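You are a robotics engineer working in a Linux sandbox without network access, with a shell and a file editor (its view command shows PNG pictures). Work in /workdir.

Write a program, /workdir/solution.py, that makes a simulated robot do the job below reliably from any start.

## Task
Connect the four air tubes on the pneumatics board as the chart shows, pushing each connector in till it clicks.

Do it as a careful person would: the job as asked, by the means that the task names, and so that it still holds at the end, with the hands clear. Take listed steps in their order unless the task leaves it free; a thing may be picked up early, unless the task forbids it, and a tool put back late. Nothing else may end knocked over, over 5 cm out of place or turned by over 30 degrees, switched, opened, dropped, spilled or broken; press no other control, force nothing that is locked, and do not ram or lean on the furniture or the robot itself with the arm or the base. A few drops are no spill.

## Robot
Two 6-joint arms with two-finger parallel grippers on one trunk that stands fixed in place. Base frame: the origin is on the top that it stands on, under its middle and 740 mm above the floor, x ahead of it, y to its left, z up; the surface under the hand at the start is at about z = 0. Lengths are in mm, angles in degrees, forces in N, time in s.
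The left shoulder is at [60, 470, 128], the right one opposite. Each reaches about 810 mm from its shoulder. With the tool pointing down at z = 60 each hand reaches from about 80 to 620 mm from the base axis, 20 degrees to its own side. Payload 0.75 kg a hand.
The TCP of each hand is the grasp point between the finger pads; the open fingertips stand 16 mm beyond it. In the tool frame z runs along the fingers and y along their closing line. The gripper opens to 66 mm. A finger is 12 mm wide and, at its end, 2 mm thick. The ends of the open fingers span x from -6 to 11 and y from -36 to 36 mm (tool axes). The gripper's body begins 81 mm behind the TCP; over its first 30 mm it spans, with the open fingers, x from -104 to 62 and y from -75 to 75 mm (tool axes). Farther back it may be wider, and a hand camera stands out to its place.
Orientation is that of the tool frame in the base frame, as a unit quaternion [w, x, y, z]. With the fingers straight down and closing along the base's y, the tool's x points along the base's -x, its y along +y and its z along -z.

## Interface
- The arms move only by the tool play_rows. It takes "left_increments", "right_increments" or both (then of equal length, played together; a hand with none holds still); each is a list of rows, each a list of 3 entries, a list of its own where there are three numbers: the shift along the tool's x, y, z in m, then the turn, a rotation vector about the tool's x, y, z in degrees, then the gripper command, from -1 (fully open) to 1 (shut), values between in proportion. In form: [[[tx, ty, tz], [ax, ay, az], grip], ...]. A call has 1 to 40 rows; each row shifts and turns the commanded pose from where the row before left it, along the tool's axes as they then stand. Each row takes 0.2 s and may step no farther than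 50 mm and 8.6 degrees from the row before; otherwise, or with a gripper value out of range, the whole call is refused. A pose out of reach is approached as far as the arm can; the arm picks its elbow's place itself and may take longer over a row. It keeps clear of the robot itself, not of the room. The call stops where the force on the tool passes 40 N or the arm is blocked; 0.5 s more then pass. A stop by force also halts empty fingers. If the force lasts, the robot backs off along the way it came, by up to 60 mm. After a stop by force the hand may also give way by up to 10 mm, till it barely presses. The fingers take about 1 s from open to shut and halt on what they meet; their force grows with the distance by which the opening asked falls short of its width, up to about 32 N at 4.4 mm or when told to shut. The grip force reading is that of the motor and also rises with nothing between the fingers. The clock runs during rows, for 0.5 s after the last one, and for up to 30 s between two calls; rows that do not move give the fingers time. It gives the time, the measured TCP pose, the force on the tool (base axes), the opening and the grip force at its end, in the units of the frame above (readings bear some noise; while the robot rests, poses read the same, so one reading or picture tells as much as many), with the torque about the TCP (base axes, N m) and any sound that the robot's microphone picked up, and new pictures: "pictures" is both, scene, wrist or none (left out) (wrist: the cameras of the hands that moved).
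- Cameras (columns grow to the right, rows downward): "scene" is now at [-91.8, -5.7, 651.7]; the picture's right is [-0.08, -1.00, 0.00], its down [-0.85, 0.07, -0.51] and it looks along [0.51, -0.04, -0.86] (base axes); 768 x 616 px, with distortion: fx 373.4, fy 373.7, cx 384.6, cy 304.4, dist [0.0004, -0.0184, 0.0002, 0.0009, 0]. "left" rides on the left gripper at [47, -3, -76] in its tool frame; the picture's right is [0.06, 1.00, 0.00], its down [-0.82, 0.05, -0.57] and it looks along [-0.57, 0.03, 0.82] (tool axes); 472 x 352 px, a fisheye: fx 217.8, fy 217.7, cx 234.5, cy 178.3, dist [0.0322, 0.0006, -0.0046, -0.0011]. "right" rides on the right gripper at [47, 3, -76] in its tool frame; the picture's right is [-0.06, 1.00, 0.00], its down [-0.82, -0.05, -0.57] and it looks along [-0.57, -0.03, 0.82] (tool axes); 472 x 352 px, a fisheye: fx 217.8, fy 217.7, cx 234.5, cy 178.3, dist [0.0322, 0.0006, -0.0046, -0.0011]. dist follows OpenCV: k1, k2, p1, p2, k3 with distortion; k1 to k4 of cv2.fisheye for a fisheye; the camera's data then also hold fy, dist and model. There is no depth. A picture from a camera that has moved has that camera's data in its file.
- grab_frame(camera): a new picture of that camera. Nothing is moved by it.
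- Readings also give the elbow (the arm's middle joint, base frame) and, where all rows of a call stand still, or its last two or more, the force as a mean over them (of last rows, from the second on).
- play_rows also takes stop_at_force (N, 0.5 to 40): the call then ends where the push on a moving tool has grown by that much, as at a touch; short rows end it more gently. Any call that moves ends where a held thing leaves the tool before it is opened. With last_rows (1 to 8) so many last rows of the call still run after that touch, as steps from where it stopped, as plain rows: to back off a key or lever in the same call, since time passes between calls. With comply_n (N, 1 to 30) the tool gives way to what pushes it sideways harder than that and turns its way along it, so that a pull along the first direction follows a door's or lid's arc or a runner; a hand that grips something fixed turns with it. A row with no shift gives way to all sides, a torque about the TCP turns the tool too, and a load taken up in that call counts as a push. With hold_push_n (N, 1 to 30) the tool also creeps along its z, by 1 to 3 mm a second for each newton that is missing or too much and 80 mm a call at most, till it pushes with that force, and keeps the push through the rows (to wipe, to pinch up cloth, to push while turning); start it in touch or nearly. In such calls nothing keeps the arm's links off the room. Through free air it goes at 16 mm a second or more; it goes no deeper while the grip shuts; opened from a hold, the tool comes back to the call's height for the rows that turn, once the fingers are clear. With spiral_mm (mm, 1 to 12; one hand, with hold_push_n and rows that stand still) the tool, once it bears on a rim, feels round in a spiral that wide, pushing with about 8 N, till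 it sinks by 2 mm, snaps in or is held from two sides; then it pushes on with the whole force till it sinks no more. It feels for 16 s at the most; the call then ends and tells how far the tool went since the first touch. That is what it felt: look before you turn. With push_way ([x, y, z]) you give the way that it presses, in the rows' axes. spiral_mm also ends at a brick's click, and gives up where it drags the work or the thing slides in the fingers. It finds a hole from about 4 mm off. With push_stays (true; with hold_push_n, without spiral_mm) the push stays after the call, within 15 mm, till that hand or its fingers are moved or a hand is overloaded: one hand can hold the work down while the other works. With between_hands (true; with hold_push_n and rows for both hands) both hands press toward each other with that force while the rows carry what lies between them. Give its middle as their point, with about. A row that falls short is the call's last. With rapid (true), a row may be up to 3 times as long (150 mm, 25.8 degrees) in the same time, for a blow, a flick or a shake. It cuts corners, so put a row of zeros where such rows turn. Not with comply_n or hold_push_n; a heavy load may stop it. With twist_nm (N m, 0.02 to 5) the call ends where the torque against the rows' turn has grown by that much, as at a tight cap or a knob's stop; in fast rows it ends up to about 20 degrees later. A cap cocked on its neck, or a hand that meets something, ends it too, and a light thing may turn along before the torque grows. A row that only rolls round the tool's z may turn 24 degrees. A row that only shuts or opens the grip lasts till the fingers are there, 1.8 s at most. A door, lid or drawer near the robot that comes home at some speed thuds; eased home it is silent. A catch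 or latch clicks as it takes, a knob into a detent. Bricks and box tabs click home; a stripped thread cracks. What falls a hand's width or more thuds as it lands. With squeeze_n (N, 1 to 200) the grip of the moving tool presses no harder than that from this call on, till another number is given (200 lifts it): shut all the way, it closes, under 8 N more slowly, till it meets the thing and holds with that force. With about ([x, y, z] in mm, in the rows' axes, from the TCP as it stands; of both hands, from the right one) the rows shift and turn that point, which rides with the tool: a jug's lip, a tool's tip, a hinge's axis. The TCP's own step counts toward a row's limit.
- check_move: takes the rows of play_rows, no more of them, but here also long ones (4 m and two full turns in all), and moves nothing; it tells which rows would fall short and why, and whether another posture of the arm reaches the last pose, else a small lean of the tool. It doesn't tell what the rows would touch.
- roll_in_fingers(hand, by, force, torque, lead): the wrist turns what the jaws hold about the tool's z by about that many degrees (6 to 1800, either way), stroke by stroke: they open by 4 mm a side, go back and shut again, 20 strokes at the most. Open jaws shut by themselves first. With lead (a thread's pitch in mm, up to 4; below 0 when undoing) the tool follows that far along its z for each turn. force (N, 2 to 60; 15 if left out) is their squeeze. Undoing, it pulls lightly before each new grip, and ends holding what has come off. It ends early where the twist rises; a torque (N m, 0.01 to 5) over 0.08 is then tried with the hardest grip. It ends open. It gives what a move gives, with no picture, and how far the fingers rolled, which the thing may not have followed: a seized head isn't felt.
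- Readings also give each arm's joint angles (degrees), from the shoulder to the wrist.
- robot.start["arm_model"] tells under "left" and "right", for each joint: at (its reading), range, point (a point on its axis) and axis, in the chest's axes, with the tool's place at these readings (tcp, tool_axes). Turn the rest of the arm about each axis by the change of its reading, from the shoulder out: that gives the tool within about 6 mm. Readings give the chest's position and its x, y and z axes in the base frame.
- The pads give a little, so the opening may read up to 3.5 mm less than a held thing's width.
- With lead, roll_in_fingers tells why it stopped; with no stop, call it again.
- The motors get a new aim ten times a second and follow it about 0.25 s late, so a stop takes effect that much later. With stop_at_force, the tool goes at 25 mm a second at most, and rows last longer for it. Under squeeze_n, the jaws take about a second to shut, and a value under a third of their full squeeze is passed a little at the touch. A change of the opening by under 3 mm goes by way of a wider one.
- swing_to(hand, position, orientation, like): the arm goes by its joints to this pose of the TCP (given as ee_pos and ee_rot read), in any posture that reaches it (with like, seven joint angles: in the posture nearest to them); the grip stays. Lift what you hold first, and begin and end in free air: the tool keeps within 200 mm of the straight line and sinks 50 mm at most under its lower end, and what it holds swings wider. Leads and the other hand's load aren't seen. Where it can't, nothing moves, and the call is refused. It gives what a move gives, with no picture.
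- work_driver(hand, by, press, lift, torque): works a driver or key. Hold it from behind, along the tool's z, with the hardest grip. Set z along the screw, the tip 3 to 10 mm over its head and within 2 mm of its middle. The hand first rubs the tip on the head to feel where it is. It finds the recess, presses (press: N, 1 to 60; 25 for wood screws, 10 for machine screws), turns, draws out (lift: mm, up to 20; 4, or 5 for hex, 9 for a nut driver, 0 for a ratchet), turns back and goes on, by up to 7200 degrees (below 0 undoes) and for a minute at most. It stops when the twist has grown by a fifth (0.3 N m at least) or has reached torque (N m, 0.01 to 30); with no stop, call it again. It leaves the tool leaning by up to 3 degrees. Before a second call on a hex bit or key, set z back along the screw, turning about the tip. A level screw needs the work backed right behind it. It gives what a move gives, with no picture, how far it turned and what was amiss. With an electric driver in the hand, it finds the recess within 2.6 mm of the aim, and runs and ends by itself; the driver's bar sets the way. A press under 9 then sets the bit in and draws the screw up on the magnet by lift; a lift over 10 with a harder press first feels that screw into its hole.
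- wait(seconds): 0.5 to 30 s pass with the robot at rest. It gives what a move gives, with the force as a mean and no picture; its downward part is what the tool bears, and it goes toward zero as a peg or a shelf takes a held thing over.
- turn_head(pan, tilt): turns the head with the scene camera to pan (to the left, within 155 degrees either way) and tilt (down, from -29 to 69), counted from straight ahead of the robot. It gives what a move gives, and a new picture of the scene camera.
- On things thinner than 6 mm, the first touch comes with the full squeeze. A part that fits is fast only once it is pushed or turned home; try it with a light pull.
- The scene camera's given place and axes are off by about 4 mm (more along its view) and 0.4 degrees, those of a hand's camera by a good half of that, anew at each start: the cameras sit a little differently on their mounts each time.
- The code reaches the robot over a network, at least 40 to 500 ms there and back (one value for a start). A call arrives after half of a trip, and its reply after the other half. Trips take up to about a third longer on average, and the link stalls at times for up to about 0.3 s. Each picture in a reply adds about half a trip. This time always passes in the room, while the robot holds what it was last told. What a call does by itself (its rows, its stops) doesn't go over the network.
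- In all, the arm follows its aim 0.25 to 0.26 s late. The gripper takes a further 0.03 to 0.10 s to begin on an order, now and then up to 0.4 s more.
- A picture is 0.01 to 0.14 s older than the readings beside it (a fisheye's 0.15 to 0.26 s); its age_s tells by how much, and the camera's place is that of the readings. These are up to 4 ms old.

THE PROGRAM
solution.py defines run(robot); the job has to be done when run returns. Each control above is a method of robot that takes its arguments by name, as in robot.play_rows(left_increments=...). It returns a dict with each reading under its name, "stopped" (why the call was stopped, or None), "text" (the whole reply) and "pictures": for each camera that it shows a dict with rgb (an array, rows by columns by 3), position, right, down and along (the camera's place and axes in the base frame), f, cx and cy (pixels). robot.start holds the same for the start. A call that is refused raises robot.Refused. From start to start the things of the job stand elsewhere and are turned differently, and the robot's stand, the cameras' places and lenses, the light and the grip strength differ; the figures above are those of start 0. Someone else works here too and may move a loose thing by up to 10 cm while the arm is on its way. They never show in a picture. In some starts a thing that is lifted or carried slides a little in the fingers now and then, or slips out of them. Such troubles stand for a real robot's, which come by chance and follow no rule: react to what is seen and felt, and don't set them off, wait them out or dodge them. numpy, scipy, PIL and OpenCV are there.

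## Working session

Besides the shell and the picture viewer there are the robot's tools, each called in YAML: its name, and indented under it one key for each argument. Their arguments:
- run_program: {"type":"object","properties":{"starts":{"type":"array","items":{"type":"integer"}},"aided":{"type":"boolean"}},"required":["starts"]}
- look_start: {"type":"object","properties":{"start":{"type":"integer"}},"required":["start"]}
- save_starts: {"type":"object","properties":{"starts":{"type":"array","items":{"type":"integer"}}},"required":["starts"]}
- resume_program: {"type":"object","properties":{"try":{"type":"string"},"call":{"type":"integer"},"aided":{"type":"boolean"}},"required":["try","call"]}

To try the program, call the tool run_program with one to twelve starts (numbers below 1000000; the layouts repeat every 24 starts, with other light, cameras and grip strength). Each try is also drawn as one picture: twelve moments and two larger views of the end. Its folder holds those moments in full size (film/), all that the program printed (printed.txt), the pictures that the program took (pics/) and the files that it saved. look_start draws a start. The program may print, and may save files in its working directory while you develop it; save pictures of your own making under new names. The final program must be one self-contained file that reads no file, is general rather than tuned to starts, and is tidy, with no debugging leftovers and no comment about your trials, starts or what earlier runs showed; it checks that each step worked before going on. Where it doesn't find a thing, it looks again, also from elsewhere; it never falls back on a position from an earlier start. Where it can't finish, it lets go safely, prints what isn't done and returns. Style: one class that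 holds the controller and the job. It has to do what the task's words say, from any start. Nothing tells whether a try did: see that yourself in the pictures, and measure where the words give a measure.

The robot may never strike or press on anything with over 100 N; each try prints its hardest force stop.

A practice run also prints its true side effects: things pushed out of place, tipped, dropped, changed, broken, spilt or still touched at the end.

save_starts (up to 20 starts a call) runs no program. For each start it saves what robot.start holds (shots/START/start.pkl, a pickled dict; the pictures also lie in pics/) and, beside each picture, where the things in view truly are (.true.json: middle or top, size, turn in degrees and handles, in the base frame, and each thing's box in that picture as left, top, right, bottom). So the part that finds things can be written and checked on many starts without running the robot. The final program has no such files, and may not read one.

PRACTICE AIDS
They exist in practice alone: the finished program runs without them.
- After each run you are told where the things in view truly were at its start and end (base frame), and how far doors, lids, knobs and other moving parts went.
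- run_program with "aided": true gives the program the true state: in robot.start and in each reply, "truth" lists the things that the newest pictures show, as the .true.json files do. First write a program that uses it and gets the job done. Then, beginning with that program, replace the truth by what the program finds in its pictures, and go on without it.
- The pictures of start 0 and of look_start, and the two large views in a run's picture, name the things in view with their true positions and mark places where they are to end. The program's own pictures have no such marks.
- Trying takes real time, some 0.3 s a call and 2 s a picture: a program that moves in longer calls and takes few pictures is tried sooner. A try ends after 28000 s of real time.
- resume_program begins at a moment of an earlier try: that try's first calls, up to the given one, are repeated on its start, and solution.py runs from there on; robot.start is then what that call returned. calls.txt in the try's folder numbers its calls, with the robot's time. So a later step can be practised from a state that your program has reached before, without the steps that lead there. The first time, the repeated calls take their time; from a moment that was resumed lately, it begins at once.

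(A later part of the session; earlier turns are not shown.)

```bash
cd /workdir && cat src/b_core.py
```

```text
class TubeJob:
    """The controller of both arms and the job that it does."""

    def __init__(self, robot):
        self.robot = robot
        self.reply = robot.start
        self.home = {hand: self.read_pose(hand) for hand in HANDS}
        self.aim = dict(self.home)
        self.opening = {hand: FULL_OPENING for hand in HANDS}
        self.lag = {hand: np.zeros(6) for hand in HANDS}
        self.heading = {hand: np.zeros(6) for hand in HANDS}
        self.mount = {hand: self.given_mount(hand) for hand in HANDS}
        # What is not known exactly: x, y and yaw of the board, then for each arm the errors of
        # its six joint readings and the shift of its hand along the tool axes.
        self.state = np.zeros(21)
        self.spread = np.diag(np.array([6, 6, 0.6] + 2 * [1, 1, 1, 2.5, 2.5, 3.5, 7, 3, 4]) ** 2)
        self.calibrated = set()
        self.wiring = {}
        self.plugged = set()
        self.held = None
        self.clicked = False
        self.order = []
        self.troubles = []
        self.shifted = []
        self.pushed = []
        self.silent = []

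    def note(self, text):
        print(f"[{self.reply['t']:6.1f} s] {text}")

    # ------------------------------------------------------------------ where the hands are

    def read_pose(self, hand):
        w, x, y, z = self.reply[hand + "_ee_rot"]
        return np.array(self.reply[hand + "_ee_pos"], float), Rotation.from_quat([x, y, z, w]).as_matrix()

    def read_joints(self, hand):
        """The joint readings, refined so that they agree with the finer reading of the TCP."""
        joints = np.delete(np.array(self.reply[hand + "_joint angles"], float), 2)
        slope = derivative(lambda q: forward(hand, q)[0], joints)
        return joints + np.linalg.pinv(slope) @ (self.read_pose(hand)[0] - forward(hand, joints)[0])

    @staticmethod
    def arm_errors(hand, state):
        first = 3 + 9 * HANDS.index(hand)
        return state[first:first + 6], state[first + 6:first + 9]

    def true_pose(self, hand, joints, state):
        offsets, shift = self.arm_errors(hand, state)
        place, axes = forward(hand, joints + offsets)
        return place + axes @ shift, axes

    def pose(self, hand):
        """Where the TCP is believed to be."""
        return self.true_pose(hand, self.read_joints(hand), self.state)

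    def joints_for(self, hand, place, axes):
        """The joint readings at which the TCP truly has this pose, or None."""
        offsets, shift = self.arm_errors(hand, self.state)
        joints = inverse(hand, place - axes @ shift, axes)
        return None if joints is None else joints - offsets

    def on_board(self, point, state=None):
        """From the board's frame to the base frame."""
        x, y, yaw = (self.state if state is None else state)[:3]
        return np.array([x, y, 0.0]) + np.asarray(point, float) @ turn("z", yaw).T

    def from_board(self, point):
        """From the base frame to the board's frame."""
        return (point - self.on_board([0, 0, 0])) @ turn("z", self.state[2])

    def mouth(self, port):
        return self.on_board([0.0, PORTS[port], PORT_HEIGHT])

    def inward(self):
        """The direction in which the connectors go in."""
        return turn("z", self.state[2])[:, 0]

    def learn(self, miss, doubt):
        """Improves the state from something felt: miss(state) is zero but for this doubt."""
        slope = derivative(miss, self.state)
        gain = self.spread @ slope.T @ np.linalg.inv(slope @ self.spread @ slope.T + doubt ** 2 * np.eye(len(slope)))
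        self.state = self.state - gain @ miss(self.state)
        self.spread = self.spread - gain @ slope @ self.spread

    # ------------------------------------------------------------------ moving

    def wall_gap(self, hand, joints):
        """The room between the top of the upper arm and the wall."""
        bulk = UPPER_ARM_SECTION @ abs(turn("z", MIRROR[hand] * joints[0] - self.state[2])[1, :2])
        return self.from_board(elbow_at(hand, joints))[1] - bulk - WALL

    def rows_to(self, hand, joints, step):
        """Rows that take the commanded pose straight to that of these joint angles."""
        (place, axes), (goal, goal_axes) = self.aim[hand], forward(hand, joints)
        rotation = Rotation.from_matrix(axes.T @ goal_axes).as_rotvec(degrees=True)
        count = int(max(np.linalg.norm(goal - place) / step, np.linalg.norm(rotation) / 7.0)) + 1
        self.aim[hand] = goal, goal_axes
        return [[((axes @ spin(rotation * k / count)).T @ (goal - place) / count / 1000.0).tolist(),
                 (rotation / count).tolist(), self.grip(hand)] for k in range(count)]

    def grip(self, hand):
        return float(1.0 - 2.0 * self.opening[hand] / FULL_OPENING)

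    def still(self, hand, count):
        return [[[0.0, 0.0, 0.0], [0.0, 0.0, 0.0], self.grip(hand)]] * count

    def play(self, hand, rows, pictures="none", **options):
        for first in range(0, len(rows), 40):
            wanted = pictures if first + 40 >= len(rows) else "none"
            options.update({hand + "_increments": rows[first:first + 40], "pictures": wanted})
            self.reply = self.robot.play_rows(**options)
            self.clicked |= any(sound in str(self.reply.get("heard")) for sound in ("snap", "click"))
            if self.reply["stopped"] or any("out of reach" in key for key in self.reply):
                self.aim[hand] = self.read_pose(hand)
                self.heading[hand] = np.zeros(6)
                raise Setback(f"the {hand} arm stopped: {self.reply['stopped'] or 'out of reach'}")

    @staticmethod
    def nearest(joints, near):
        """The same pose with the wrist bent the way that is nearest to the given angles."""
        flipped = joints * [1, 1, 1, 1, -1, 1] + [0, 0, 0, 180, 0, 180]
        return near + min(wrap(joints - near), wrap(flipped - near), key=np.linalg.norm)

    def goal_joints(self, hand, place, axes, near):
        """The joint readings for a true pose; it gives way where it is too far or the arm would lean on the wall."""
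        wrist = place - HAND_LENGTH * axes[:, 2] - SHOULDERS[hand]
        joints = self.joints_for(hand, place - wrist * max(0.0, 1.0 - (REACH - 2.0) / np.linalg.norm(wrist)), axes)
        if joints is None:
            raise Setback(f"the {hand} arm cannot reach {np.round(place)}")
        while joints[1] < 0.0 and self.wall_gap(hand, joints) < 18.0:
            joints = joints + [0.0, 0.25, -0.25, 0.0, 0.0, 0.0]
        offsets = self.arm_errors(hand, self.state)[0]
        return self.nearest(joints + offsets, near + offsets) - offsets

    def move(self, hand, *poses, step=30.0, pictures="none", free=True, **options):
        """Goes through true poses, allowing for joint friction. Free moves also learn the sag."""
        rows, goal = [], self.read_joints(hand)
        for place, axes in stations([self.pose(hand), *poses], 60.0, 20.0):
            start, goal = goal, self.goal_joints(hand, place, axes, goal)
            self.heading[hand] = np.where(abs(goal - start) > 0.25, np.sign(goal - start), self.heading[hand])
            rows += self.rows_to(hand, goal + self.lag[hand] + self.heading[hand] * SLACK, step)
        self.play(hand, rows + self.still(hand, 2 if len(rows) > 2 or pictures != "none" else 0), pictures, **options)
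        if free:
            self.lag[hand] += 0.8 * np.clip(goal - self.read_joints(hand), -1.5, 1.5)

    def creep(self, hand, pose_at, progress, stride, arrived):
        """Follows the line pose_at(progress) in small steps till arrived(the progress after each step).

        Gives by how much the commanded joint angles led the true ones while the hand still moved.
        """
        joints = self.read_joints(hand)
        command = self.nearest(inverse(hand, *self.aim[hand]), joints)
        track, leads = [progress()], [command - joints]
        while len(track) < 30 and not arrived(track):
            command = command + 0.8 * (self.goal_joints(hand, *pose_at(track[-1] + stride), joints) - joints)
            self.play(hand, self.rows_to(hand, command, 10.0))
            joints = self.read_joints(hand)
            track.append(progress())
            leads.append(command - joints)
        return np.mean(leads[-7:-3] or leads, axis=0)

    def set_opening(self, hand, opening):
        self.opening[hand] = opening
        self.play(hand, self.still(hand, 2))

    def width(self, hand):
        return self.reply[hand + "_grip_width"]

    # ------------------------------------------------------------------ pictures

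    def given_mount(self, hand):
        """Place and axes of a hand camera in the tool frame."""
        view = self.view_of(self.robot.start["pictures"][hand])
        place, axes = self.read_pose(hand)
        return axes.T @ (view["origin"] - place), axes.T @ view["axes"]

    @staticmethod
    def view_of(picture):
        left, _, right = np.linalg.svd(np.array([picture["right"], picture["down"], picture["along"]], float).T)
        return dict(picture, origin=np.array(picture["position"], float), axes=left @ right)

    def from_hand(self, hand, view, pose):
        """The view as it stands when the TCP has this pose."""
        return dict(view, origin=pose[0] + pose[1] @ self.mount[hand][0], axes=pose[1] @ self.mount[hand][1])

    def finger_outlines(self, hand, view):
        view = self.from_hand(hand, view, (np.zeros(3), np.eye(3)))
        return [project(view, (FINGER + [0.0, self.width(hand) / 2, 0.0]) * [1, side, 1]) for side in (-1, 1)]

    def picture(self, camera):
        if camera not in (self.reply.get("pictures") or {}):
            self.reply = dict(self.reply, pictures=self.robot.grab_frame(camera=camera)["pictures"])
        return self.reply["pictures"][camera]

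    def look(self, camera):
        """A view with its colours balanced on the table, a map for each colour and one of what is usable."""
        view = self.view_of(self.picture(camera))
        rgb = view["rgb"].astype(np.float32)
        usable = np.ones(rgb.shape[:2], np.float32)
        if camera in HANDS:
            view = self.from_hand(camera, view, self.pose(camera))
            rows, columns = np.indices(usable.shape)
            usable[np.hypot(columns - view["cx"], rows - view["cy"]) > 1.04 * view["f"]] = 0.0
            for outline in self.finger_outlines(camera, view):
                cv2.fillPoly(usable, [np.round(outline).astype(np.int32)], 0.0)
        edge = self.state[0] - 15.0 if self.state[0] else 350.0
        table = lattice(np.zeros(3), [1, 0, 0], np.arange(150.0, edge, 6.0), [0, 1, 0], np.arange(-450.0, 120.0, 6.0))
        shades = sample(view, rgb, table)[sample(view, usable, table) > 0.99]
        shades = shades if len(shades) > 20 else rgb[:60, 150:320].reshape(-1, 3)
        rgb *= (np.array([100.0, 125.0, 115.0]) / np.maximum(np.median(shades, axis=0), 1.0)).astype(np.float32)
        red, green, blue = cv2.split(rgb)
        total = red + green + blue + 60.0
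        view.update(rgb=rgb, usable=usable,
                    blue=ramp((2 * blue - red - green) / total, 0.25, 0.55),
                    red=ramp((2 * red - green - blue) / total, 0.1, 0.5),
                    yellow=ramp((red + green - 2 * blue) / total, 0.1, 0.45))
        view["yellow"] *= ramp(green / (red + 1.0), 0.5, 0.7)
        view["red"] *= 1.0 - ramp(green / (red + 1.0), 0.55, 0.75)
        level = np.maximum(2 * green - (red + blue) / 2, rgb.max(axis=2) - 10.0)     # shadows stay green
        size = 45 if camera in HANDS else 17
        ground = cv2.morphologyEx(level, cv2.MORPH_CLOSE, cv2.getStructuringElement(cv2.MORPH_ELLIPSE, (size, size)))
        view["black"] = ramp((np.minimum(ground, 135.0) - level) / np.clip(ground - 35.0, 30.0, 100.0), 0.4, 0.75)
        view["black"] *= 1.0 - cv2.dilate(np.maximum(view["blue"], view["red"]), np.ones((3, 3)))
        if camera in HANDS:
            red, green, blue = cv2.split(cv2.GaussianBlur(rgb, (0, 0), 0.8))
            view["black"] *= ramp((green - (red + blue) / 2) / (green + 10.0), 0.125, 0.085)
        else:
            view["black"] *= ramp(ground, 70.0, 95.0)
        return view

    # ------------------------------------------------------------------ the board and the chart

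    def find_board(self, view):
        """Matches the row of blue port rings; true if it was found."""
        xs, ys = np.arange(280.0, 580.0), np.arange(-640.0, 230.0)
        blue = sample(view, view["blue"], lattice(PORT_HEIGHT * UP, [1, 0, 0], xs, [0, 1, 0], ys))
        spots = np.clip(cv2.GaussianBlur(blue, (0, 0), 4) - cv2.GaussianBlur(blue, (0, 0), 9), 0.0, 0.2)
        best = (0.0,)
        for yaw in np.arange(-12.0, 12.1, 0.5):
            shifts = np.outer(list(PORTS.values()), turn("z", yaw)[:2, 1])
            score = sum(cv2.warpAffine(spots, np.float32([[1, 0, -dy], [0, 1, -dx]]), spots.shape[::-1])
                        for dx, dy in shifts)
            score = cv2.GaussianBlur(score, (0, 0), 2)
            row, column = np.unravel_index(score.argmax(), score.shape)
            best = max(best, (score[row, column], xs[row], ys[column], yaw))
        if best[0] > 0.95:
            self.state[:3] = best[1:]
        return best[0] > 0.95

    def read_chart(self, view):
        """Reads the colours of the eight lines that hang from the chart's ports; true if it could."""
        up = turn("z", self.state[2]) @ turn("y", CHART_LEAN)[:, 2]
        points = lattice(self.on_board([CHART_FOOT, 0, 0]), up, np.arange(60.0, 280.0),
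                         turn("z", self.state[2])[:, 1], np.arange(120.0, -600.0, -1.0))
        light = sample(view, view["rgb"], points).min(axis=2)
        paper = cv2.morphologyEx(light, cv2.MORPH_CLOSE, np.ones((1, 19)))
        lines = cv2.erode(1.0 - light / (paper + 1.0), np.ones((11, 1))) * (paper > 80.0) > 0.35
        maps = np.stack([sample(view, view[colour], points) for colour in COLOURS[:3]] + [0.0 * light + 0.25])
        readings = []
        for row, ink in enumerate(lines):
            runs = [run for run, in ndimage.find_objects(ndimage.label(ink)[0])]
            names = [COLOURS[maps[:, row, run].mean(axis=1).argmax()] for run in runs]
            readings += [tuple(names[k:k + 8]) for k in range(len(runs) - 7)
                         if sorted(names[k:k + 8]) == sorted(2 * COLOURS) and runs[k + 7].start - runs[k].start < 400]
        best = max(set(readings), key=readings.count, default=None)
        if readings.count(best) >= 5:
            self.wiring = dict(zip(PORTS, best))
        return bool(self.wiring)

    # ------------------------------------------------------------------ calibrating an arm

    def learn_mount(self, hand, views):
        """Shifts a hand camera so that the fingertips lie where its pictures show them."""
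        light = np.max([view["rgb"].max(axis=2) for view in views], axis=0)
        fingers = ramp(light, 110.0, 65.0).astype(np.float32)
        seen = []
        for outline in self.finger_outlines(hand, views[0]):
            corner = np.round(outline[0]).astype(int) - [25, 12]
            shape = np.zeros((60, 50), np.uint8)
            cv2.fillPoly(shape, [np.round((outline - corner) * 16).astype(np.int32)], 255, cv2.LINE_AA, 4)
            window = fingers[corner[1] - 16:corner[1] + 76, corner[0] - 16:corner[0] + 66]
            misfit = cv2.matchTemplate(window, shape.astype(np.float32) / 255.0, cv2.TM_SQDIFF)
            weights = np.exp(np.maximum((misfit.min() - misfit) / 8.0, -30.0))
            seen.append(outline[0] + np.array(ndimage.center_of_mass(weights))[::-1] - 16.0)
        place, axes = self.mount[hand]

        def residual(shift):
            self.mount[hand] = place + shift, axes
            tips = [outline[0] for outline in self.finger_outlines(hand, views[0])]
            return np.concatenate([np.ravel(tips) - np.ravel(seen), shift / 2.0])

        residual(least_squares(residual, np.zeros(3)).x)

    @staticmethod
    def ring_spots(view):
        """Middle and radius of each compact blue spot that is wholly in view."""
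        clear = cv2.erode(view["usable"], np.ones((7, 7)), borderValue=0.0)
        spots = []
        for contour in cv2.findContours(np.uint8(view["blue"] > 0.5), cv2.RETR_EXTERNAL, cv2.CHAIN_APPROX_NONE)[0]:
            moments = cv2.moments(cv2.convexHull(contour))
            radius = cv2.minEnclosingCircle(contour)[1] + 0.5
            if moments["m00"] > max(12.0, 0.9 * radius ** 2) and clear[contour[:, 0, 1], contour[:, 0, 0]].all():
                spots.append([moments["m10"] / moments["m00"], moments["m01"] / moments["m00"], radius])
        return np.reshape(spots, (-1, 3))

    def sight_rail(self, hand, view, joints):
        """Improves the state from the free port rings in a hand camera's view (a Kalman update)."""
        rings = np.array([[RING_DEPTH / 2, y, PORT_HEIGHT] for port, y in PORTS.items() if port not in self.plugged])
        spots = self.ring_spots(view)
        if len(rings) < 2 or len(spots) < 2:
            return 0

        def predict(state):         # the last six entries: how this one pose strays from the model
            place, axes = self.true_pose(hand, joints, state)
            pose = place + state[21:24], spin(state[24:]) @ axes
            return project(self.from_hand(hand, view, pose), self.on_board(rings, state))

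        prior = np.concatenate([self.state, np.zeros(6)])
        spread = np.diag(np.array([0.0] * 21 + [1.3] * 3 + [0.3] * 3) ** 2)
        spread[:21, :21] = self.spread
        sizes = view["f"] * RING_RADIUS / np.linalg.norm(self.on_board(rings) - view["origin"], axis=1)
        pairs = [(ring, spot) for ring, size in enumerate(sizes) for spot in range(len(spots))
                 if 0.7 * size < spots[spot, 2] < 1.35 * size + 1.0]
        expected, slope = predict(prior), derivative(predict, prior)

        def update(matches, about, expected, slope):
            rows = np.concatenate([slope[ring] for ring, _ in matches])
            misses = np.concatenate([spots[spot, :2] - expected[ring] for ring, spot in matches])
            gain = spread @ rows.T @ np.linalg.inv(rows @ spread @ rows.T + np.eye(len(rows)))
            return prior + gain @ (misses + rows @ (about - prior)), spread - gain @ rows @ spread

        def support(pair, state, spread):
            ring, spot = pair
            miss = spots[spot, :2] - expected[ring] - slope[ring] @ (state - prior)
            scatter = slope[ring] @ spread @ slope[ring].T + 4.0 * np.eye(2)
            return 9.0 - 0.5 * (miss @ np.linalg.solve(scatter, miss) + np.log(np.linalg.det(scatter)))

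        best = (0.0, [])
        for pair in pairs:
            matches, total, gained = [], 0.0, support(pair, prior, spread)
            while gained > (0.0 if matches else -4.0):
                matches, total = matches + [pair], total + gained
                state, narrowed = update(matches, prior, expected, slope)
                gained, pair = max([(support(other, state, narrowed), other) for other in pairs
                                    if all(other[0] != ring and other[1] != spot for ring, spot in matches)],
                                   default=(0.0, None))
            best = max(best, (total, matches))
        matches = best[1]
        if len(matches) < (2 if hand in self.calibrated else 3):
            return 0
        state = prior
        for _ in range(3):
            state, narrowed = update(matches, state, predict(state), derivative(predict, state))
        self.state, self.spread = state[:21], narrowed[:21, :21]
        return len(matches)

    # ------------------------------------------------------------------ seeing connectors

    @staticmethod
    def pixels_round(view, outline, margin):
        """Usable pixels near an outline."""
        low = np.maximum(outline.min(axis=0) - margin, 0).astype(int)
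        high = np.minimum(outline.max(axis=0) + margin + 1, view["usable"].shape[::-1]).astype(int)
        rows, columns = np.nonzero(view["usable"][low[1]:max(high[1], 0), low[0]:max(high[0], 0)])
        pixels = np.stack([columns, rows], axis=1) + low
        return pixels[depth_inside(pixels, outline) > -margin]

    @staticmethod
    def body_shape(view, pixels, centre, axis, blur):
        """How much of each pixel shows a connector's coloured body."""
        shape = ramp(depth_inside(pixels, cylinder(view, centre, axis, BODY)), -blur, blur)
        if axis @ (centre - view["origin"]) > 0:
            shape *= ramp(depth_inside(pixels, cylinder(view, centre, axis, COLLAR)), blur, -blur)
        return shape

    def evidence(self, view, colour, centre, axis, blur, mate):
        """The pixels round a connector, how much of its colour they show and how much each counts.

        With mate 1 or -1, the other end of the tube lies close along its left or right side.
        """
        scale = view["f"] / np.linalg.norm(centre - view["origin"])
        outline = cylinder(view, centre, axis, BODY)
        blur = max(blur * scale, 1.2)
        pixels = self.pixels_round(view, outline, blur + 3.0 * scale)
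        pixels = pixels[::1 + len(pixels) // 1500]
        seen = view[colour][pixels[:, 1], pixels[:, 0]]
        weight = 1.0 - self.foreign(view, colour)[pixels[:, 1], pixels[:, 0]] * (1.0 - seen)
        outside = ramp(depth_inside(pixels, outline), 1.0, -1.0)
        others = [cylinder(view, centre, axis, part) for part in ((TUBE, STEM) if colour == "black" else (TUBE,))]
        if mate:
            others.append(cylinder(view, centre + 14.0 * mate * np.cross(UP, axis), axis, (-30.0, 30.0, 8.0)))
        for other in others:
            weight *= 1.0 - outside * ramp(depth_inside(pixels, other), -2.0, 0.0)
        return view, pixels, seen, weight, blur

    @staticmethod
    def foreign(view, colour):
        return np.max([view[other] for other in COLOURS if other != colour], axis=0)

    def fit_body(self, views, colour, placed, stiffness, mate=0):
        """Fits a connector whose centre and axis are placed(change); stiffness keeps the change small.

        Gives the change, and for the last view a score up to 1 and the share of the body that is covered.
        """
        change = np.zeros(len(stiffness))
        for coarse in (2.5, 0.0):
            proofs = [self.evidence(view, colour, *placed(change), coarse, mate) for view in views]

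            def residual(change):
                return np.concatenate([weight * (self.body_shape(view, pixels, *placed(change), blur) - seen)
                                       for view, pixels, seen, weight, blur in proofs] + [stiffness * change])

            change = change + least_squares(lambda more: residual(change + more), 0.0 * change,
                                            lambda more: derivative(residual, change + more, 0.02),
                                            max_nfev=14, ftol=1e-3).x
        view, pixels, seen, weight, blur = proofs[-1]
        shape = self.body_shape(view, pixels, *placed(change), blur)
        inside, outside = weight * (shape > 0.8), weight * (shape < 0.05)
        if inside.sum() < 0.35 * (shape > 0.8).sum() + 3.0 or not outside.any():
            return change, 0.0, 1.0
        score = np.average(seen, weights=inside) - np.average(seen, weights=outside)
        return change, score, 1.0 - inside.sum() / (shape > 0.8).sum()

    def fit_loose(self, views, connector):
        """Fits a loose connector anew. Its height and pitch are only changed where two views tell them."""
        def changed(change):
            x, y, yaw, z, pitch = np.pad(change, (0, 5 - len(change)))
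            return dict(connector, centre=connector["centre"] + [x, y, z],
                        yaw=wrap(connector["yaw"] + 4.0 * yaw), pitch=connector["pitch"] + 4.0 * pitch)

        def placed(change):
            moved = changed(change)
            return moved["centre"], (turn("z", moved["yaw"]) @ turn("y", -moved["pitch"]))[:, 0]

        stiffness = np.array([0.01, 0.01, 0.01] + ([0.5, 3.0] if len(views) > 1 else []))
        change, score, covered = self.fit_body(views, connector["colour"], placed, stiffness, connector["mate"])
        return dict(changed(change), score=score, covered=covered)

    def tube_behind(self, view, colour, centre, yaw):
        """How plainly a tube leaves this connector on the side opposite to yaw."""
        axes = turn("z", yaw)
        points = lattice(centre - 1.0 * UP, -axes[:, 0], np.arange(19.0, 42.0, 2.0), axes[:, 1], np.arange(-4.0, 4.1))
        on_table = self.from_board(points)[..., 0] < -8.0
        return float((sample(view, view[colour] * view["usable"], points) * on_table).max(axis=1).mean())

    def work_area(self, points, colour):
        """Whether points lie on the open table in front of the rail, off the tape and the robot's feet."""
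        board = self.from_board(points)
        inside = (board[..., 0] < -7.0) & (board[..., 1] < (TAPE - 12.0 if colour == "yellow" else TAPE + 40.0))
        inside &= board[..., 1] > WALL + 60.0
        for foot, radius in [(np.zeros(3), 100.0)] + [(shoulder, 125.0) for shoulder in SHOULDERS.values()]:
            inside &= np.linalg.norm((points - foot)[..., :2], axis=-1) > radius
        return inside

    def find_connectors(self, view, colour, near=None):
        """The loose connectors of a colour in a view, the plainest first; all over the table or near a point."""
        if near is None:
            xs, ys = np.arange(70.0, self.state[0] + 20.0, 2.0), np.arange(-620.0, 260.0, 2.0)
        else:
            xs, ys = np.arange(-60.0, 61.0, 2.0) + near[0], np.arange(-60.0, 61.0, 2.0) + near[1]
        points = lattice(BODY[2] * UP, [1, 0, 0], xs, [0, 1, 0], ys)
        paint = sample(view, view[colour] * view["usable"], points)
        blobs = cv2.GaussianBlur(paint, (0, 0), 2.0)
        peaks = (blobs == ndimage.maximum_filter(blobs, 9)) & (blobs > 0.45)
        peaks &= cv2.blur(paint, (25, 25)) < 0.45
        found = []
        for point in points[peaks & self.work_area(points, colour)]:
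            if any(np.linalg.norm(point - other["centre"]) < 11.0 for other in found):
                continue
            fits = [self.connector_at(view, colour, point)]
            if fits[0]["score"] < 0.75 and sample(view, view[colour], point + DISC).mean() > 0.4:
                fits += [self.connector_at(view, colour, point, mate) for mate in (1, -1)]
            for fit in sorted(fits, key=lambda fit: -fit["score"]):
                if fit["score"] > 0.5 and all(np.linalg.norm(fit["centre"] - one["centre"]) > 10.0 for one in found):
                    found.append(fit)
        return sorted(found, key=lambda connector: -connector["score"])

    def connector_at(self, view, colour, point, mate=0):
        """The connector that fits a spot of colour best; with mate, as one of two that lie side by side."""
        starts = product(point + DISC[0] if mate else [point], np.arange(0.0, 360.0, 15.0))
        centre, yaw = max(starts, key=lambda start: self.lies_along(view, colour, *start, mate))
        fit = self.fit_loose([view], dict(colour=colour, centre=centre, yaw=yaw, pitch=0.0, mate=mate))
        if fit["score"] < 0.3 or not self.work_area(fit["centre"], colour):
            return dict(fit, score=0.0)
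        tubes = [self.tube_behind(view, colour, fit["centre"], fit["yaw"] + flip) for flip in (0, 180)]
        if tubes[1] > tubes[0]:
            fit = self.fit_loose([view], dict(fit, yaw=fit["yaw"] + 180.0, mate=-mate))
        doubt = 0.3 * min(tubes) + max(0.0, 0.3 - max(tubes)) + 0.15 * abs(mate) + 0.3 * fit["covered"]
        return dict(fit, score=fit["score"] - doubt)

    @staticmethod
    def lies_along(view, colour, point, yaw, mate):
        """A rough score for a connector at this point with this heading."""
        axes = turn("z", yaw)
        paint = sample(view, view[colour], lattice(point, axes[:, 0], np.arange(-30.0, 11.0, 4.0),
                                                   axes[:, 1], np.array([-10.0, -4.0, 0.0, 4.0, 10.0])))
        beside = [side for side in (0, 4) if side != 2 + 2 * mate]
        return paint[5:, 1:4].mean() - paint[5:, beside].mean() + 0.3 * paint[:3, 2].mean()
```

```bash
cd /workdir && sed -n 1,360p src/c_job.py
```

```text
    # ------------------------------------------------------------------ what an arm can do

    def strain(self, hand, place, axes):
        """How awkward a pose of the TCP is; infinite if it is out of reach or the hand would touch something."""
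        joints = self.joints_for(hand, place, axes)
        if joints is None:
            return np.inf
        wrist = place - HAND_LENGTH * axes[:, 2]
        body = self.from_board(place + HAND_BODY @ axes.T)
        gaps = np.maximum(OBSTACLES[:, None, 0] - body, body - OBSTACLES[:, None, 1]).max(axis=2)
        before_chart = CHART_FOOT + body[:, 2] * np.tan(np.radians(CHART_LEAN)) - body[:, 0]
        from_trunk = np.linalg.norm(np.linspace(elbow_at(hand, joints), wrist, 8)[:, :2] - TRUNK, axis=1)
        margins = np.array([(REACH - 16.0 - np.linalg.norm(wrist - SHOULDERS[hand])) / 35.0,
                            (63.0 - joints[1]) / 6.0, (170.0 - joints[2]) / 6.0, (125.0 - abs(joints[3])) / 20.0,
                            (joints[4] - 8.0) / 8.0, (120.0 - joints[4]) / 6.0, (165.0 - abs(joints[5])) / 10.0,
                            (self.wall_gap(hand, joints) - 24.0) / 15.0, (from_trunk.min() - 88.0) / 15.0,
                            (gaps.min() - 6.0) / 8.0, (body[:, 2].min() - 20.0) / 12.0,
                            (before_chart.min() - 15.0) / 10.0, (body[:, 1].min() - WALL - 30.0) / 10.0])
        if margins.min() < -0.4:
            return np.inf
        return 2.0 * np.exp(-margins).sum() + 8.0 * ramp(margins.min(), 0.15, -0.4)

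    @staticmethod
    def grip_of(tilt, back=0.0):
        """How a connector sits in fingers that took it from the table with this tilt, so far behind its middle."""
        axes = attitude(0.0, tilt)
        drop = BODY[2] + (FINGERTIPS @ axes[2]).min()
        centre = np.array([2.5, 0.0, (drop - 2.5 * axes[2, 0]) / axes[2, 2]]) + (2.0 + back) * axes[0]
        return dict(tilt=tilt, back=back, centre=centre)

    @staticmethod
    def holding_pose(grip, centre, yaw, roll=0.0):
        """The pose of the TCP that puts a connector held this way level at a centre, heading along yaw."""
        axes = attitude(yaw, grip["tilt"], roll)
        return centre - axes @ grip["centre"], axes

    def plugging_pose(self, grip, tip, roll):
        return self.holding_pose(grip, tip - STEM[1] * self.inward(), self.state[2], roll)

    def table_cost(self, hand, grip, centre, yaw):
        """The strain of taking a connector from this place on the table, or of laying it there."""
        place, axes = self.holding_pose(grip, centre, yaw)
        to_rail = OBSTACLES[0, 0, 0] - self.from_board(place + FINGERTIPS @ axes.T)[:, 0].max()
        return (max(self.strain(hand, place + height * UP, axes) for height in (0.0, 65.0))
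                + 4.0 * ramp(to_rail, 2.0, -8.0) + abs(grip["tilt"] - TILTS[0]) / 25.0)

    def plug_cost(self, hand, grip, port):
        """The least strain of plugging into a port, and the roll about the port's axis that gives it."""
        def cost(roll):
            tips = [self.mouth(port) + depth * self.inward() for depth in (SEAT_DEPTH, -40.0)]
            return max(self.strain(hand, *self.plugging_pose(grip, tip, roll)) for tip in tips) + (roll / 30.0) ** 2

        least, roll = min((cost(roll), roll) for roll in ROLLS)
        lever = abs(self.mouth(port) - SHOULDERS[hand])[1]      # the waist gives way under a push on a long lever
        return least + 6.0 * ramp(lever, 440.0, 590.0), roll

    def hanging_pose(self, hand, spot):
        """The least strain of letting a held tube hang free above a spot or somewhat beyond it, and that pose."""
        x, y, _ = spot - SHOULDERS[hand]
        ways = []
        for swing, tilt, beyond in product((0.0, -25.0, 25.0), np.arange(0.0, 91.0, 15.0), (0.0, 50.0, 100.0)):
            yaw, rise = np.degrees(np.arctan2(y, x)) + swing, np.radians(tilt - TILTS[0])
            offset = turn("z", yaw) @ [beyond + OVERHANG * np.cos(rise), 0.0, HOIST + 35.0 * np.sin(max(rise, 0.0))]
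            pose = spot * [1, 1, 0] + offset, attitude(yaw, tilt)
            cost = self.strain(hand, *pose) + abs(rise) + beyond / 30.0
            if cost < np.inf:       # leaning far back, the upper arm would sweep the wall on its way
                cost += max(0.0, -15.0 - self.joints_for(hand, *pose)[1]) / 3.0
            ways.append((cost, pose))
        return min(ways, key=lambda way: way[0])

    # ------------------------------------------------------------------ choosing the next step

    def open_ports(self, colour):
        """From left to right."""
        return [port for port in PORTS if self.wiring[port] == colour and port not in self.plugged]

    def clutter(self, view, colour, centre, yaw):
        """How much of other tubes the scene view shows where the fingers would stand, from 0 to 1."""
        axes = turn("z", yaw)
        points = lattice(centre, axes[:, 0], np.arange(-26.0, 20.0, 2.0), axes[:, 1], np.arange(-16.0, 16.1, 2.0))
        paint = sample(view, self.foreign(view, colour), points) * (self.from_board(points)[..., 0] < -8.0)
        return ramp(paint.mean(), 0.01, 0.12)

    def under_loop(self, point, colour):
        """Whether a point lies where the tube of this colour hangs once it is plugged, or close to it."""
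        x, y, _ = self.from_board(point)
        left, right = [PORTS[port] for port in PORTS if self.wiring[port] == colour]
        return x > -LOOP_DEPTH and right - 22.0 < y < left + 22.0

    def under_plugged(self, point):
        return any(self.under_loop(point, colour) for colour in COLOURS if not self.open_ports(colour))

    def in_the_way(self, connector, colour):
        """Whether a loose connector would get under the tube of another colour, or be dragged right through it."""
        x, y, _ = self.from_board(connector["centre"])
        goal = min((PORTS[port] for port in self.open_ports(connector["colour"])), key=lambda goal: abs(goal - y))
        between = [min(y, goal) < PORTS[port] < max(y, goal) for port in PORTS if self.wiring[port] == colour]
        return self.under_loop(connector["centre"], colour) or (x > -LOOP_DEPTH and all(between))

    def best_order(self, loose):
        """The order of the tubes that leaves the fewest connectors in the way; a tube once begun comes first."""
        def cost(order):
            total = 0.0
            for place, colour in enumerate(order):
                ports = self.open_ports(colour)
                way = abs(np.mean([one["centre"][1] - self.mouth(port)[1] for one in loose[colour] for port in ports]))
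                total += place * (way / 4000.0 + 10.0 * (len(ports) == 1))
                total += sum(self.in_the_way(one, colour) for later in order[place + 1:] for one in loose[later])
            return total

        return min(permutations(colour for colour in loose if loose[colour]), key=cost)

    def plug_costs(self, port):
        """For each hand and tilt, the strain of plugging into a port."""
        return {(hand, tilt): self.plug_cost(hand, self.grip_of(tilt), port)[0]
                for hand in self.calibrated for tilt in TILTS}

    def failures(self, step):
        """What speaks against a step because it, or another one with that connector, went wrong before."""
        def likeness(other):
            same_grip = all(other["grip"][key] == step["grip"][key] for key in ("tilt", "back"))
            return 0.7 + 0.7 * (other["hand"] == step["hand"]) * (1.0 + 2.0 * same_grip) + 0.7 * (
                other["grip"]["back"] == step["grip"]["back"])

        return sum(likeness(other) for other in self.troubles if other["colour"] == step["colour"]
                   and np.linalg.norm(other["centre"] - step["centre"]) < 20.0)

    def best_step(self, view, connector, port, aside=False):
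        """The least awkward way to take a connector to a port or, with aside, to lay it down somewhere else."""
        colour, centre, yaw = connector["colour"], connector["centre"], connector["yaw"]
        plugs, steps = self.plug_costs(port), []
        for back in (0.0, BEHIND_COLLAR):
            crowded = self.clutter(view, colour, centre - back * turn("z", yaw)[:, 0], yaw)
            for (hand, tilt), plug in plugs.items():
                step = dict(connector, port=port, hand=hand, grip=self.grip_of(tilt, back))
                cost = 3.0 * crowded + self.table_cost(hand, step["grip"], centre, yaw) + self.failures(step)
                detour = 4.5 + 1.5 * self.shifted.count(colour) + back / 10.0
                steps.append(dict(step, aside=True, cost=cost + detour + min(plugs.values())))
                if not aside and not back:
                    steps.append(dict(step, aside=False, cost=cost + plug))
        return min(steps, key=lambda step: step["cost"])

    def landing(self, view, hand, port):
        """The cost of the best spot for the free end of a tube whose first end goes to this port, and that spot.

        The end comes to lie on the side of its own port, pointing away from the first one.
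        """
        colour = self.wiring[port]
        second, = set(self.open_ports(colour)) - {port}
        side, plugs = np.sign(PORTS[second] - PORTS[port]), self.plug_costs(second)
        spots = []
        for back, across in product((125.0, 155.0, 185.0, 215.0), (95.0, 125.0)):
            spot = self.on_board([-back, PORTS[port] + side * across, BODY[2]])
            cost = self.hanging_pose(hand, spot)[0] + ((back + across - 295.0) / 45.0) ** 2
            cost += 2.5 * self.under_plugged(spot + 15.0 * self.inward())
            cost += 8.0 * ramp(self.from_board(spot)[1], TAPE - 50.0, TAPE - 20.0)
            for stray in (-1.0, 0.0, 1.0):
                yaw = self.state[2] + side * 90.0 + 25.0 * stray
                cost += 1.5 * self.clutter(view, colour, spot + 25.0 * stray * self.inward(), yaw)
                cost += min([plug + self.table_cost(other, self.grip_of(tilt), spot, yaw)
                             for (other, tilt), plug in plugs.items() if tilt in TILTS[:2]] + [12.0]) / 3.0
            spots.append((cost, spot))
        return min(spots, key=lambda spot: spot[0])

    def steps_for(self, view, connectors):
        """The steps that the ends of one tube allow. A tube twists unless its left end goes to the left port."""
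        ports = self.open_ports(connectors[0]["colour"])
        legs = [self.from_board(one["centre"] - 90.0 * turn("z", one["yaw"])[:, 0])[1] for one in connectors[:2]]
        for (rank, connector), port in product(enumerate(connectors[:3]), ports):
            step = dict(self.best_step(view, connector, port), landing=None)
            step["cost"] += 6.0 * max(0.0, 0.85 - step["score"]) + 4.0 * (rank >= len(ports))
            if len(ports) == 2:
                later, spot = self.landing(view, step["hand"], port)
                step["cost"] += min(later, 12.0) + 4.0 * ((rank == np.argmax(legs)) != (port == ports[0]))
                step["landing"] = spot if later < np.inf else None
            yield step

    def plan(self, view, found):
        """The next step: to lay aside what is in the way of the next tube, else to take an end of that tube."""
        loose = {colour: connectors[:len(self.open_ports(colour))] for colour, connectors in found.items()}
        self.order = self.best_order(loose)
        for place, colour in enumerate(self.order):
            steps = [self.best_step(view, one, self.open_ports(later)[0], aside=True)
                     for later in self.order[place + 1:] for one in loose[later]
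                     if self.in_the_way(one, colour) and self.shifted.count(later) < 4]
            for choice in (steps, self.steps_for(view, found[colour])):
                step = min(choice, key=lambda step: step["cost"], default=None)
                if step and step["cost"] < 30.0:
                    return step
        return None

    def free_spot(self, hand, view, found, trapped=False):
        """A clear place where a hand can lay the held connector down, and from which it can be plugged later.

        With another tube trapped in the fingers, the place is nearby and no farther from the board.
        """
        colour, yaw, here = self.held["colour"], self.state[2], self.held_at(self.pose(hand))[0] * [1, 1, 0]
        anchors = [self.mouth(port) for port in self.plugged if self.wiring[port] == colour]
        earlier = self.order[:self.order.index(colour)]
        paths = [[PORTS[port] for port in self.open_ports(other)]
                 + [self.from_board(one["centre"])[1] for one in found[other][:len(self.open_ports(other))]]
                 for other in earlier]
        ends = sorted(found[colour][:2], key=lambda one: np.linalg.norm(one["centre"] - self.held["origin"]))
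        plugs = [(other, self.grip_of(tilt), cost) for (other, tilt), cost in self.plug_costs(self.held["port"]).items()
                 if cost < np.inf and tilt in TILTS[:2]]

        def at_least(spot):
            cost = 5.0 * self.clutter(view, colour, spot, yaw) + np.linalg.norm(spot - here) / 70.0
            cost += 1.5 * self.under_plugged(spot + 15.0 * self.inward()) + 10.0 * any(np.linalg.norm(spot - at) > 250.0 for at in anchors)
            cost += 12.0 * any(self.in_the_way(dict(colour=colour, centre=spot + 35.0 * self.inward()), other)
                               for other in earlier)
            x, y, _ = self.from_board(spot)
            cost += 2.5 * any(x > -LOOP_DEPTH - 25.0 and min(path) < y < max(path) for path in paths)
            for other in ends[1:2 - len(anchors)]:      # keep to this side of the tube's other leg
                left = turn("z", np.clip(other["yaw"], -30.0, 30.0))[:, 1]
                side = np.sign((self.held["origin"] - other["centre"]) @ left)
                cost += 5.0 * ramp(side * (spot - other["centre"]) @ left, 45.0, 20.0)
            return cost + 30.0 * trapped * ((spot - here) @ self.inward() < -5.0 or np.linalg.norm(spot - here) > 60.0)

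        best = (np.inf, here + BODY[2] * UP)
        spots = [self.on_board([x, y, BODY[2]]) for x in range(-230, -69, 20) for y in range(-500, 61, 15)]
        for cost, spot in sorted(((at_least(spot), spot) for spot in spots), key=lambda pair: pair[0]):
            if cost < best[0]:
                cost += self.table_cost(hand, self.held, spot, yaw)
            if cost < best[0]:
                cost += min([plug + self.table_cost(other, grip, spot, yaw) for other, grip, plug in plugs] + [15.0])
                best = min(best, (cost, spot), key=lambda pair: pair[0])
        return best[1]

    # ------------------------------------------------------------------ picking up and laying down

    def touch_down(self, hand, place, axes):
        """Lowers the hand to a pose and a little beyond, till it rests lightly on something."""
        forces = []

        def resting(track):
            forces.append(self.reply[hand + "_wrist_force"][2])
            steps = np.diff(track, prepend=track[0] - 0.8)
            moving = [max(force, 2.5) for force, step in zip(forces, steps) if step > 1.0]
            excess = forces[-1] - np.median(moving or [4.0])
            return track[-1] > 6.0 or excess > 9.0 or (excess > 2.8 and steps[-1] < 0.6)

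        self.creep(hand, lambda depth: (place - depth * UP, axes), lambda: place[2] - self.pose(hand)[0][2],
                   2.6, resting)

    def look_again(self, views, connector):
        seen = self.fit_loose(views, connector)
        if seen["score"] < 0.35 or abs(wrap(seen["yaw"] - connector["yaw"])) > 30.0:
            raise Setback(f"the {connector['colour']} connector is not seen plainly")
        return seen

    def locate(self, hand, connector, grip):
        """Finds a connector again with the hand camera, from one side and from straight behind."""
        self.opening[hand] = PICK_OPENING
        place, axes = self.holding_pose(grip, connector["centre"], connector["yaw"])
        lookouts = [place - axes @ [14.0 + grip["back"], side, 73.0] for side in (-40.0, 40.0)]
        self.move(hand, (min(lookouts, key=lambda at: self.strain(hand, at, axes)), axes), pictures="wrist")
        views = [self.look(hand)]
        found = [one if abs(wrap(one["yaw"] - connector["yaw"])) < 130.0
                 else dict(one, yaw=wrap(one["yaw"] + 180.0), mate=-one["mate"])
                 for one in self.find_connectors(views[0], connector["colour"], connector["centre"])]
        found = [one for one in found if np.linalg.norm(one["centre"] - connector["centre"]) < 30.0
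                 and self.table_cost(hand, grip, one["centre"], one["yaw"]) < np.inf]
        if not found:
            raise Setback(f"the {connector['colour']} connector is not where it was seen")
        connector = min(found, key=lambda other: np.linalg.norm(other["centre"] - connector["centre"]))
        place, axes = self.holding_pose(grip, connector["centre"], connector["yaw"])
        self.move(hand, (place + 55.0 * UP, axes), (place + 28.0 * UP, axes), step=15.0, pictures="wrist")
        views.append(self.look(hand))
        ray = (views[0]["origin"] - connector["centre"]) / (views[0]["origin"] - connector["centre"])[2]
        centre = max((connector["centre"] + height * ray for height in np.arange(-8.0, 20.0)),
                     key=lambda at: self.lies_along(views[1], connector["colour"], at, connector["yaw"],
                                                    connector["mate"]))
        return self.look_again(views, dict(connector, centre=centre))

    def finger_room(self, hand, connector, grip):
        """How far to the right and to the left of a connector the fingers can come down beside other things."""
        view, (place, axes) = self.look(hand), self.holding_pose(grip, connector["centre"], connector["yaw"])
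        paint = np.max([view[colour] for colour in COLOURS], axis=0) * view["usable"]
        paint = cv2.morphologyEx(paint, cv2.MORPH_OPEN, np.ones((4, 4)))
        radius = TUBE[2] + 1.0 if grip["back"] else BODY[2]
        distances = np.arange(radius + 2.5, PICK_OPENING / 2 + 4.0)
        rooms = []
        for side in (-1.0, 1.0):
            ground = lattice(place + 13.0 * axes[:, 2], side * axes[:, 1], distances, axes[:, 0], np.arange(-6.0, 12.0))
            taken = distances[sample(view, paint, ground).mean(axis=1) > 0.2]
            rooms.append(np.clip(min(taken, default=np.inf) - 3.5, radius + 1.0, PICK_OPENING / 2))
        return rooms

    def stand_over(self, hand, connector, grip):
        """Sets the open fingers down to both sides of a connector; gives how it lies between them."""
        right, left = self.finger_room(hand, connector, grip)
        grip, self.opening[hand] = dict(grip, centre=grip["centre"] + [0.0, (right - left) / 2, 0.0]), right + left
        for _ in range(3):
            place, axes = self.holding_pose(grip, connector["centre"], connector["yaw"])
            self.move(hand, (place + 12.0 * UP, axes), step=8.0)
            self.touch_down(hand, place - (connector["centre"][2] - BODY[2]) * UP, axes)
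            stands, axes = self.pose(hand)
            view, floor = self.look(hand), (stands + FINGERTIPS @ axes.T)[:, 2].min()
            ray, height = view["origin"] - connector["centre"], connector["centre"][2] - floor
            if floor < 3.5 and min(height, connector["centre"][2]) < BODY[2] + 3.0:     # both are on the table
                connector = dict(connector, centre=connector["centre"] + ray * (BODY[2] - height) / ray[2])
            connector = self.look_again([view], connector)
            ahead, aside, _ = (connector["centre"] - stands - axes @ grip["centre"]) @ turn("z", connector["yaw"])
            if -3.5 < ahead < 4.5 and abs(aside) < 4.5:
                return dict(grip, tilt=grip["tilt"] - connector["pitch"], origin=connector["centre"],
                            centre=(connector["centre"] - stands) @ axes * [1, 0, 1])
            self.move(hand, (stands + 22.0 * UP, axes), step=10.0)
        raise Setback("the fingers did not get round the connector")

    def crowding(self, hand):
        """The share of the gap between the shut fingertips in which another tube shows."""
        view, (place, axes) = self.look(hand), self.pose(hand)
        view = self.without(view, [cylinder(view, *self.held_at((place, axes)), (-17.0, -10.0, 6.0))])
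        gap = lattice(place + 13.0 * axes[:, 2], axes[:, 0], np.arange(-6.0, 15.0), axes[:, 1], np.arange(-4.5, 5.0))
        others = self.foreign(view, self.held["colour"]) * view["usable"]
        return sample(view, cv2.morphologyEx(others, cv2.MORPH_OPEN, np.ones((5, 5))), gap).mean()

    def pick(self, step):
        """Takes a connector from the table; true if another tube is trapped in the fingers with it."""
        hand = step["hand"]
        grip = self.stand_over(hand, self.locate(hand, step, step["grip"]), step["grip"])
        self.held = dict(grip, colour=step["colour"], port=step["port"])
        self.set_opening(hand, 0.0)
        self.check_hold(hand)
        place, axes = self.pose(hand)
        self.move(hand, (place + 35.0 * UP, axes), step=10.0, pictures="wrist")
        self.check_hold(hand)
        return self.crowding(hand) > 0.12

    def holds(self, hand):
        return self.held is not None and (1.2 if self.held["back"] else 9.0) < self.width(hand) < 13.5

    def check_hold(self, hand):
        if not self.holds(hand):
            raise Setback(f"the {hand} fingers do not hold the connector (opening {self.width(hand):.1f})")

    def held_at(self, pose, grip=None):
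        """Centre and axis of the held connector when the TCP has this pose."""
        grip = grip or self.held
        return pose[0] + pose[1] @ grip["centre"], pose[1] @ attitude(0.0, grip["tilt"])[0]

    def tip(self, pose):
        centre, axis = self.held_at(pose)
        return centre + STEM[1] * axis

    def fit_held(self, hand, view, mouth):
        """Measures how the connector sits in the fingers, before the mouth of a port."""
        self.check_hold(hand)
        view = self.without(view, [cylinder(view, mouth, self.inward(), (0.0, 5.0, RING_RADIUS + 1.0))])
        pose = self.pose(hand)

        def grip(guess):
            return dict(self.held, centre=self.held["centre"] + guess[:3] @ attitude(0.0, self.held["tilt"]),
                        tilt=self.held["tilt"] + 4.0 * guess[3])

        guess, score, _ = self.fit_body([view], self.held["colour"], lambda guess: self.held_at(pose, grip(guess)),
                                        np.array([2.5, 5.0, 2.5, 1.0]))
        if score < 0.35:
```

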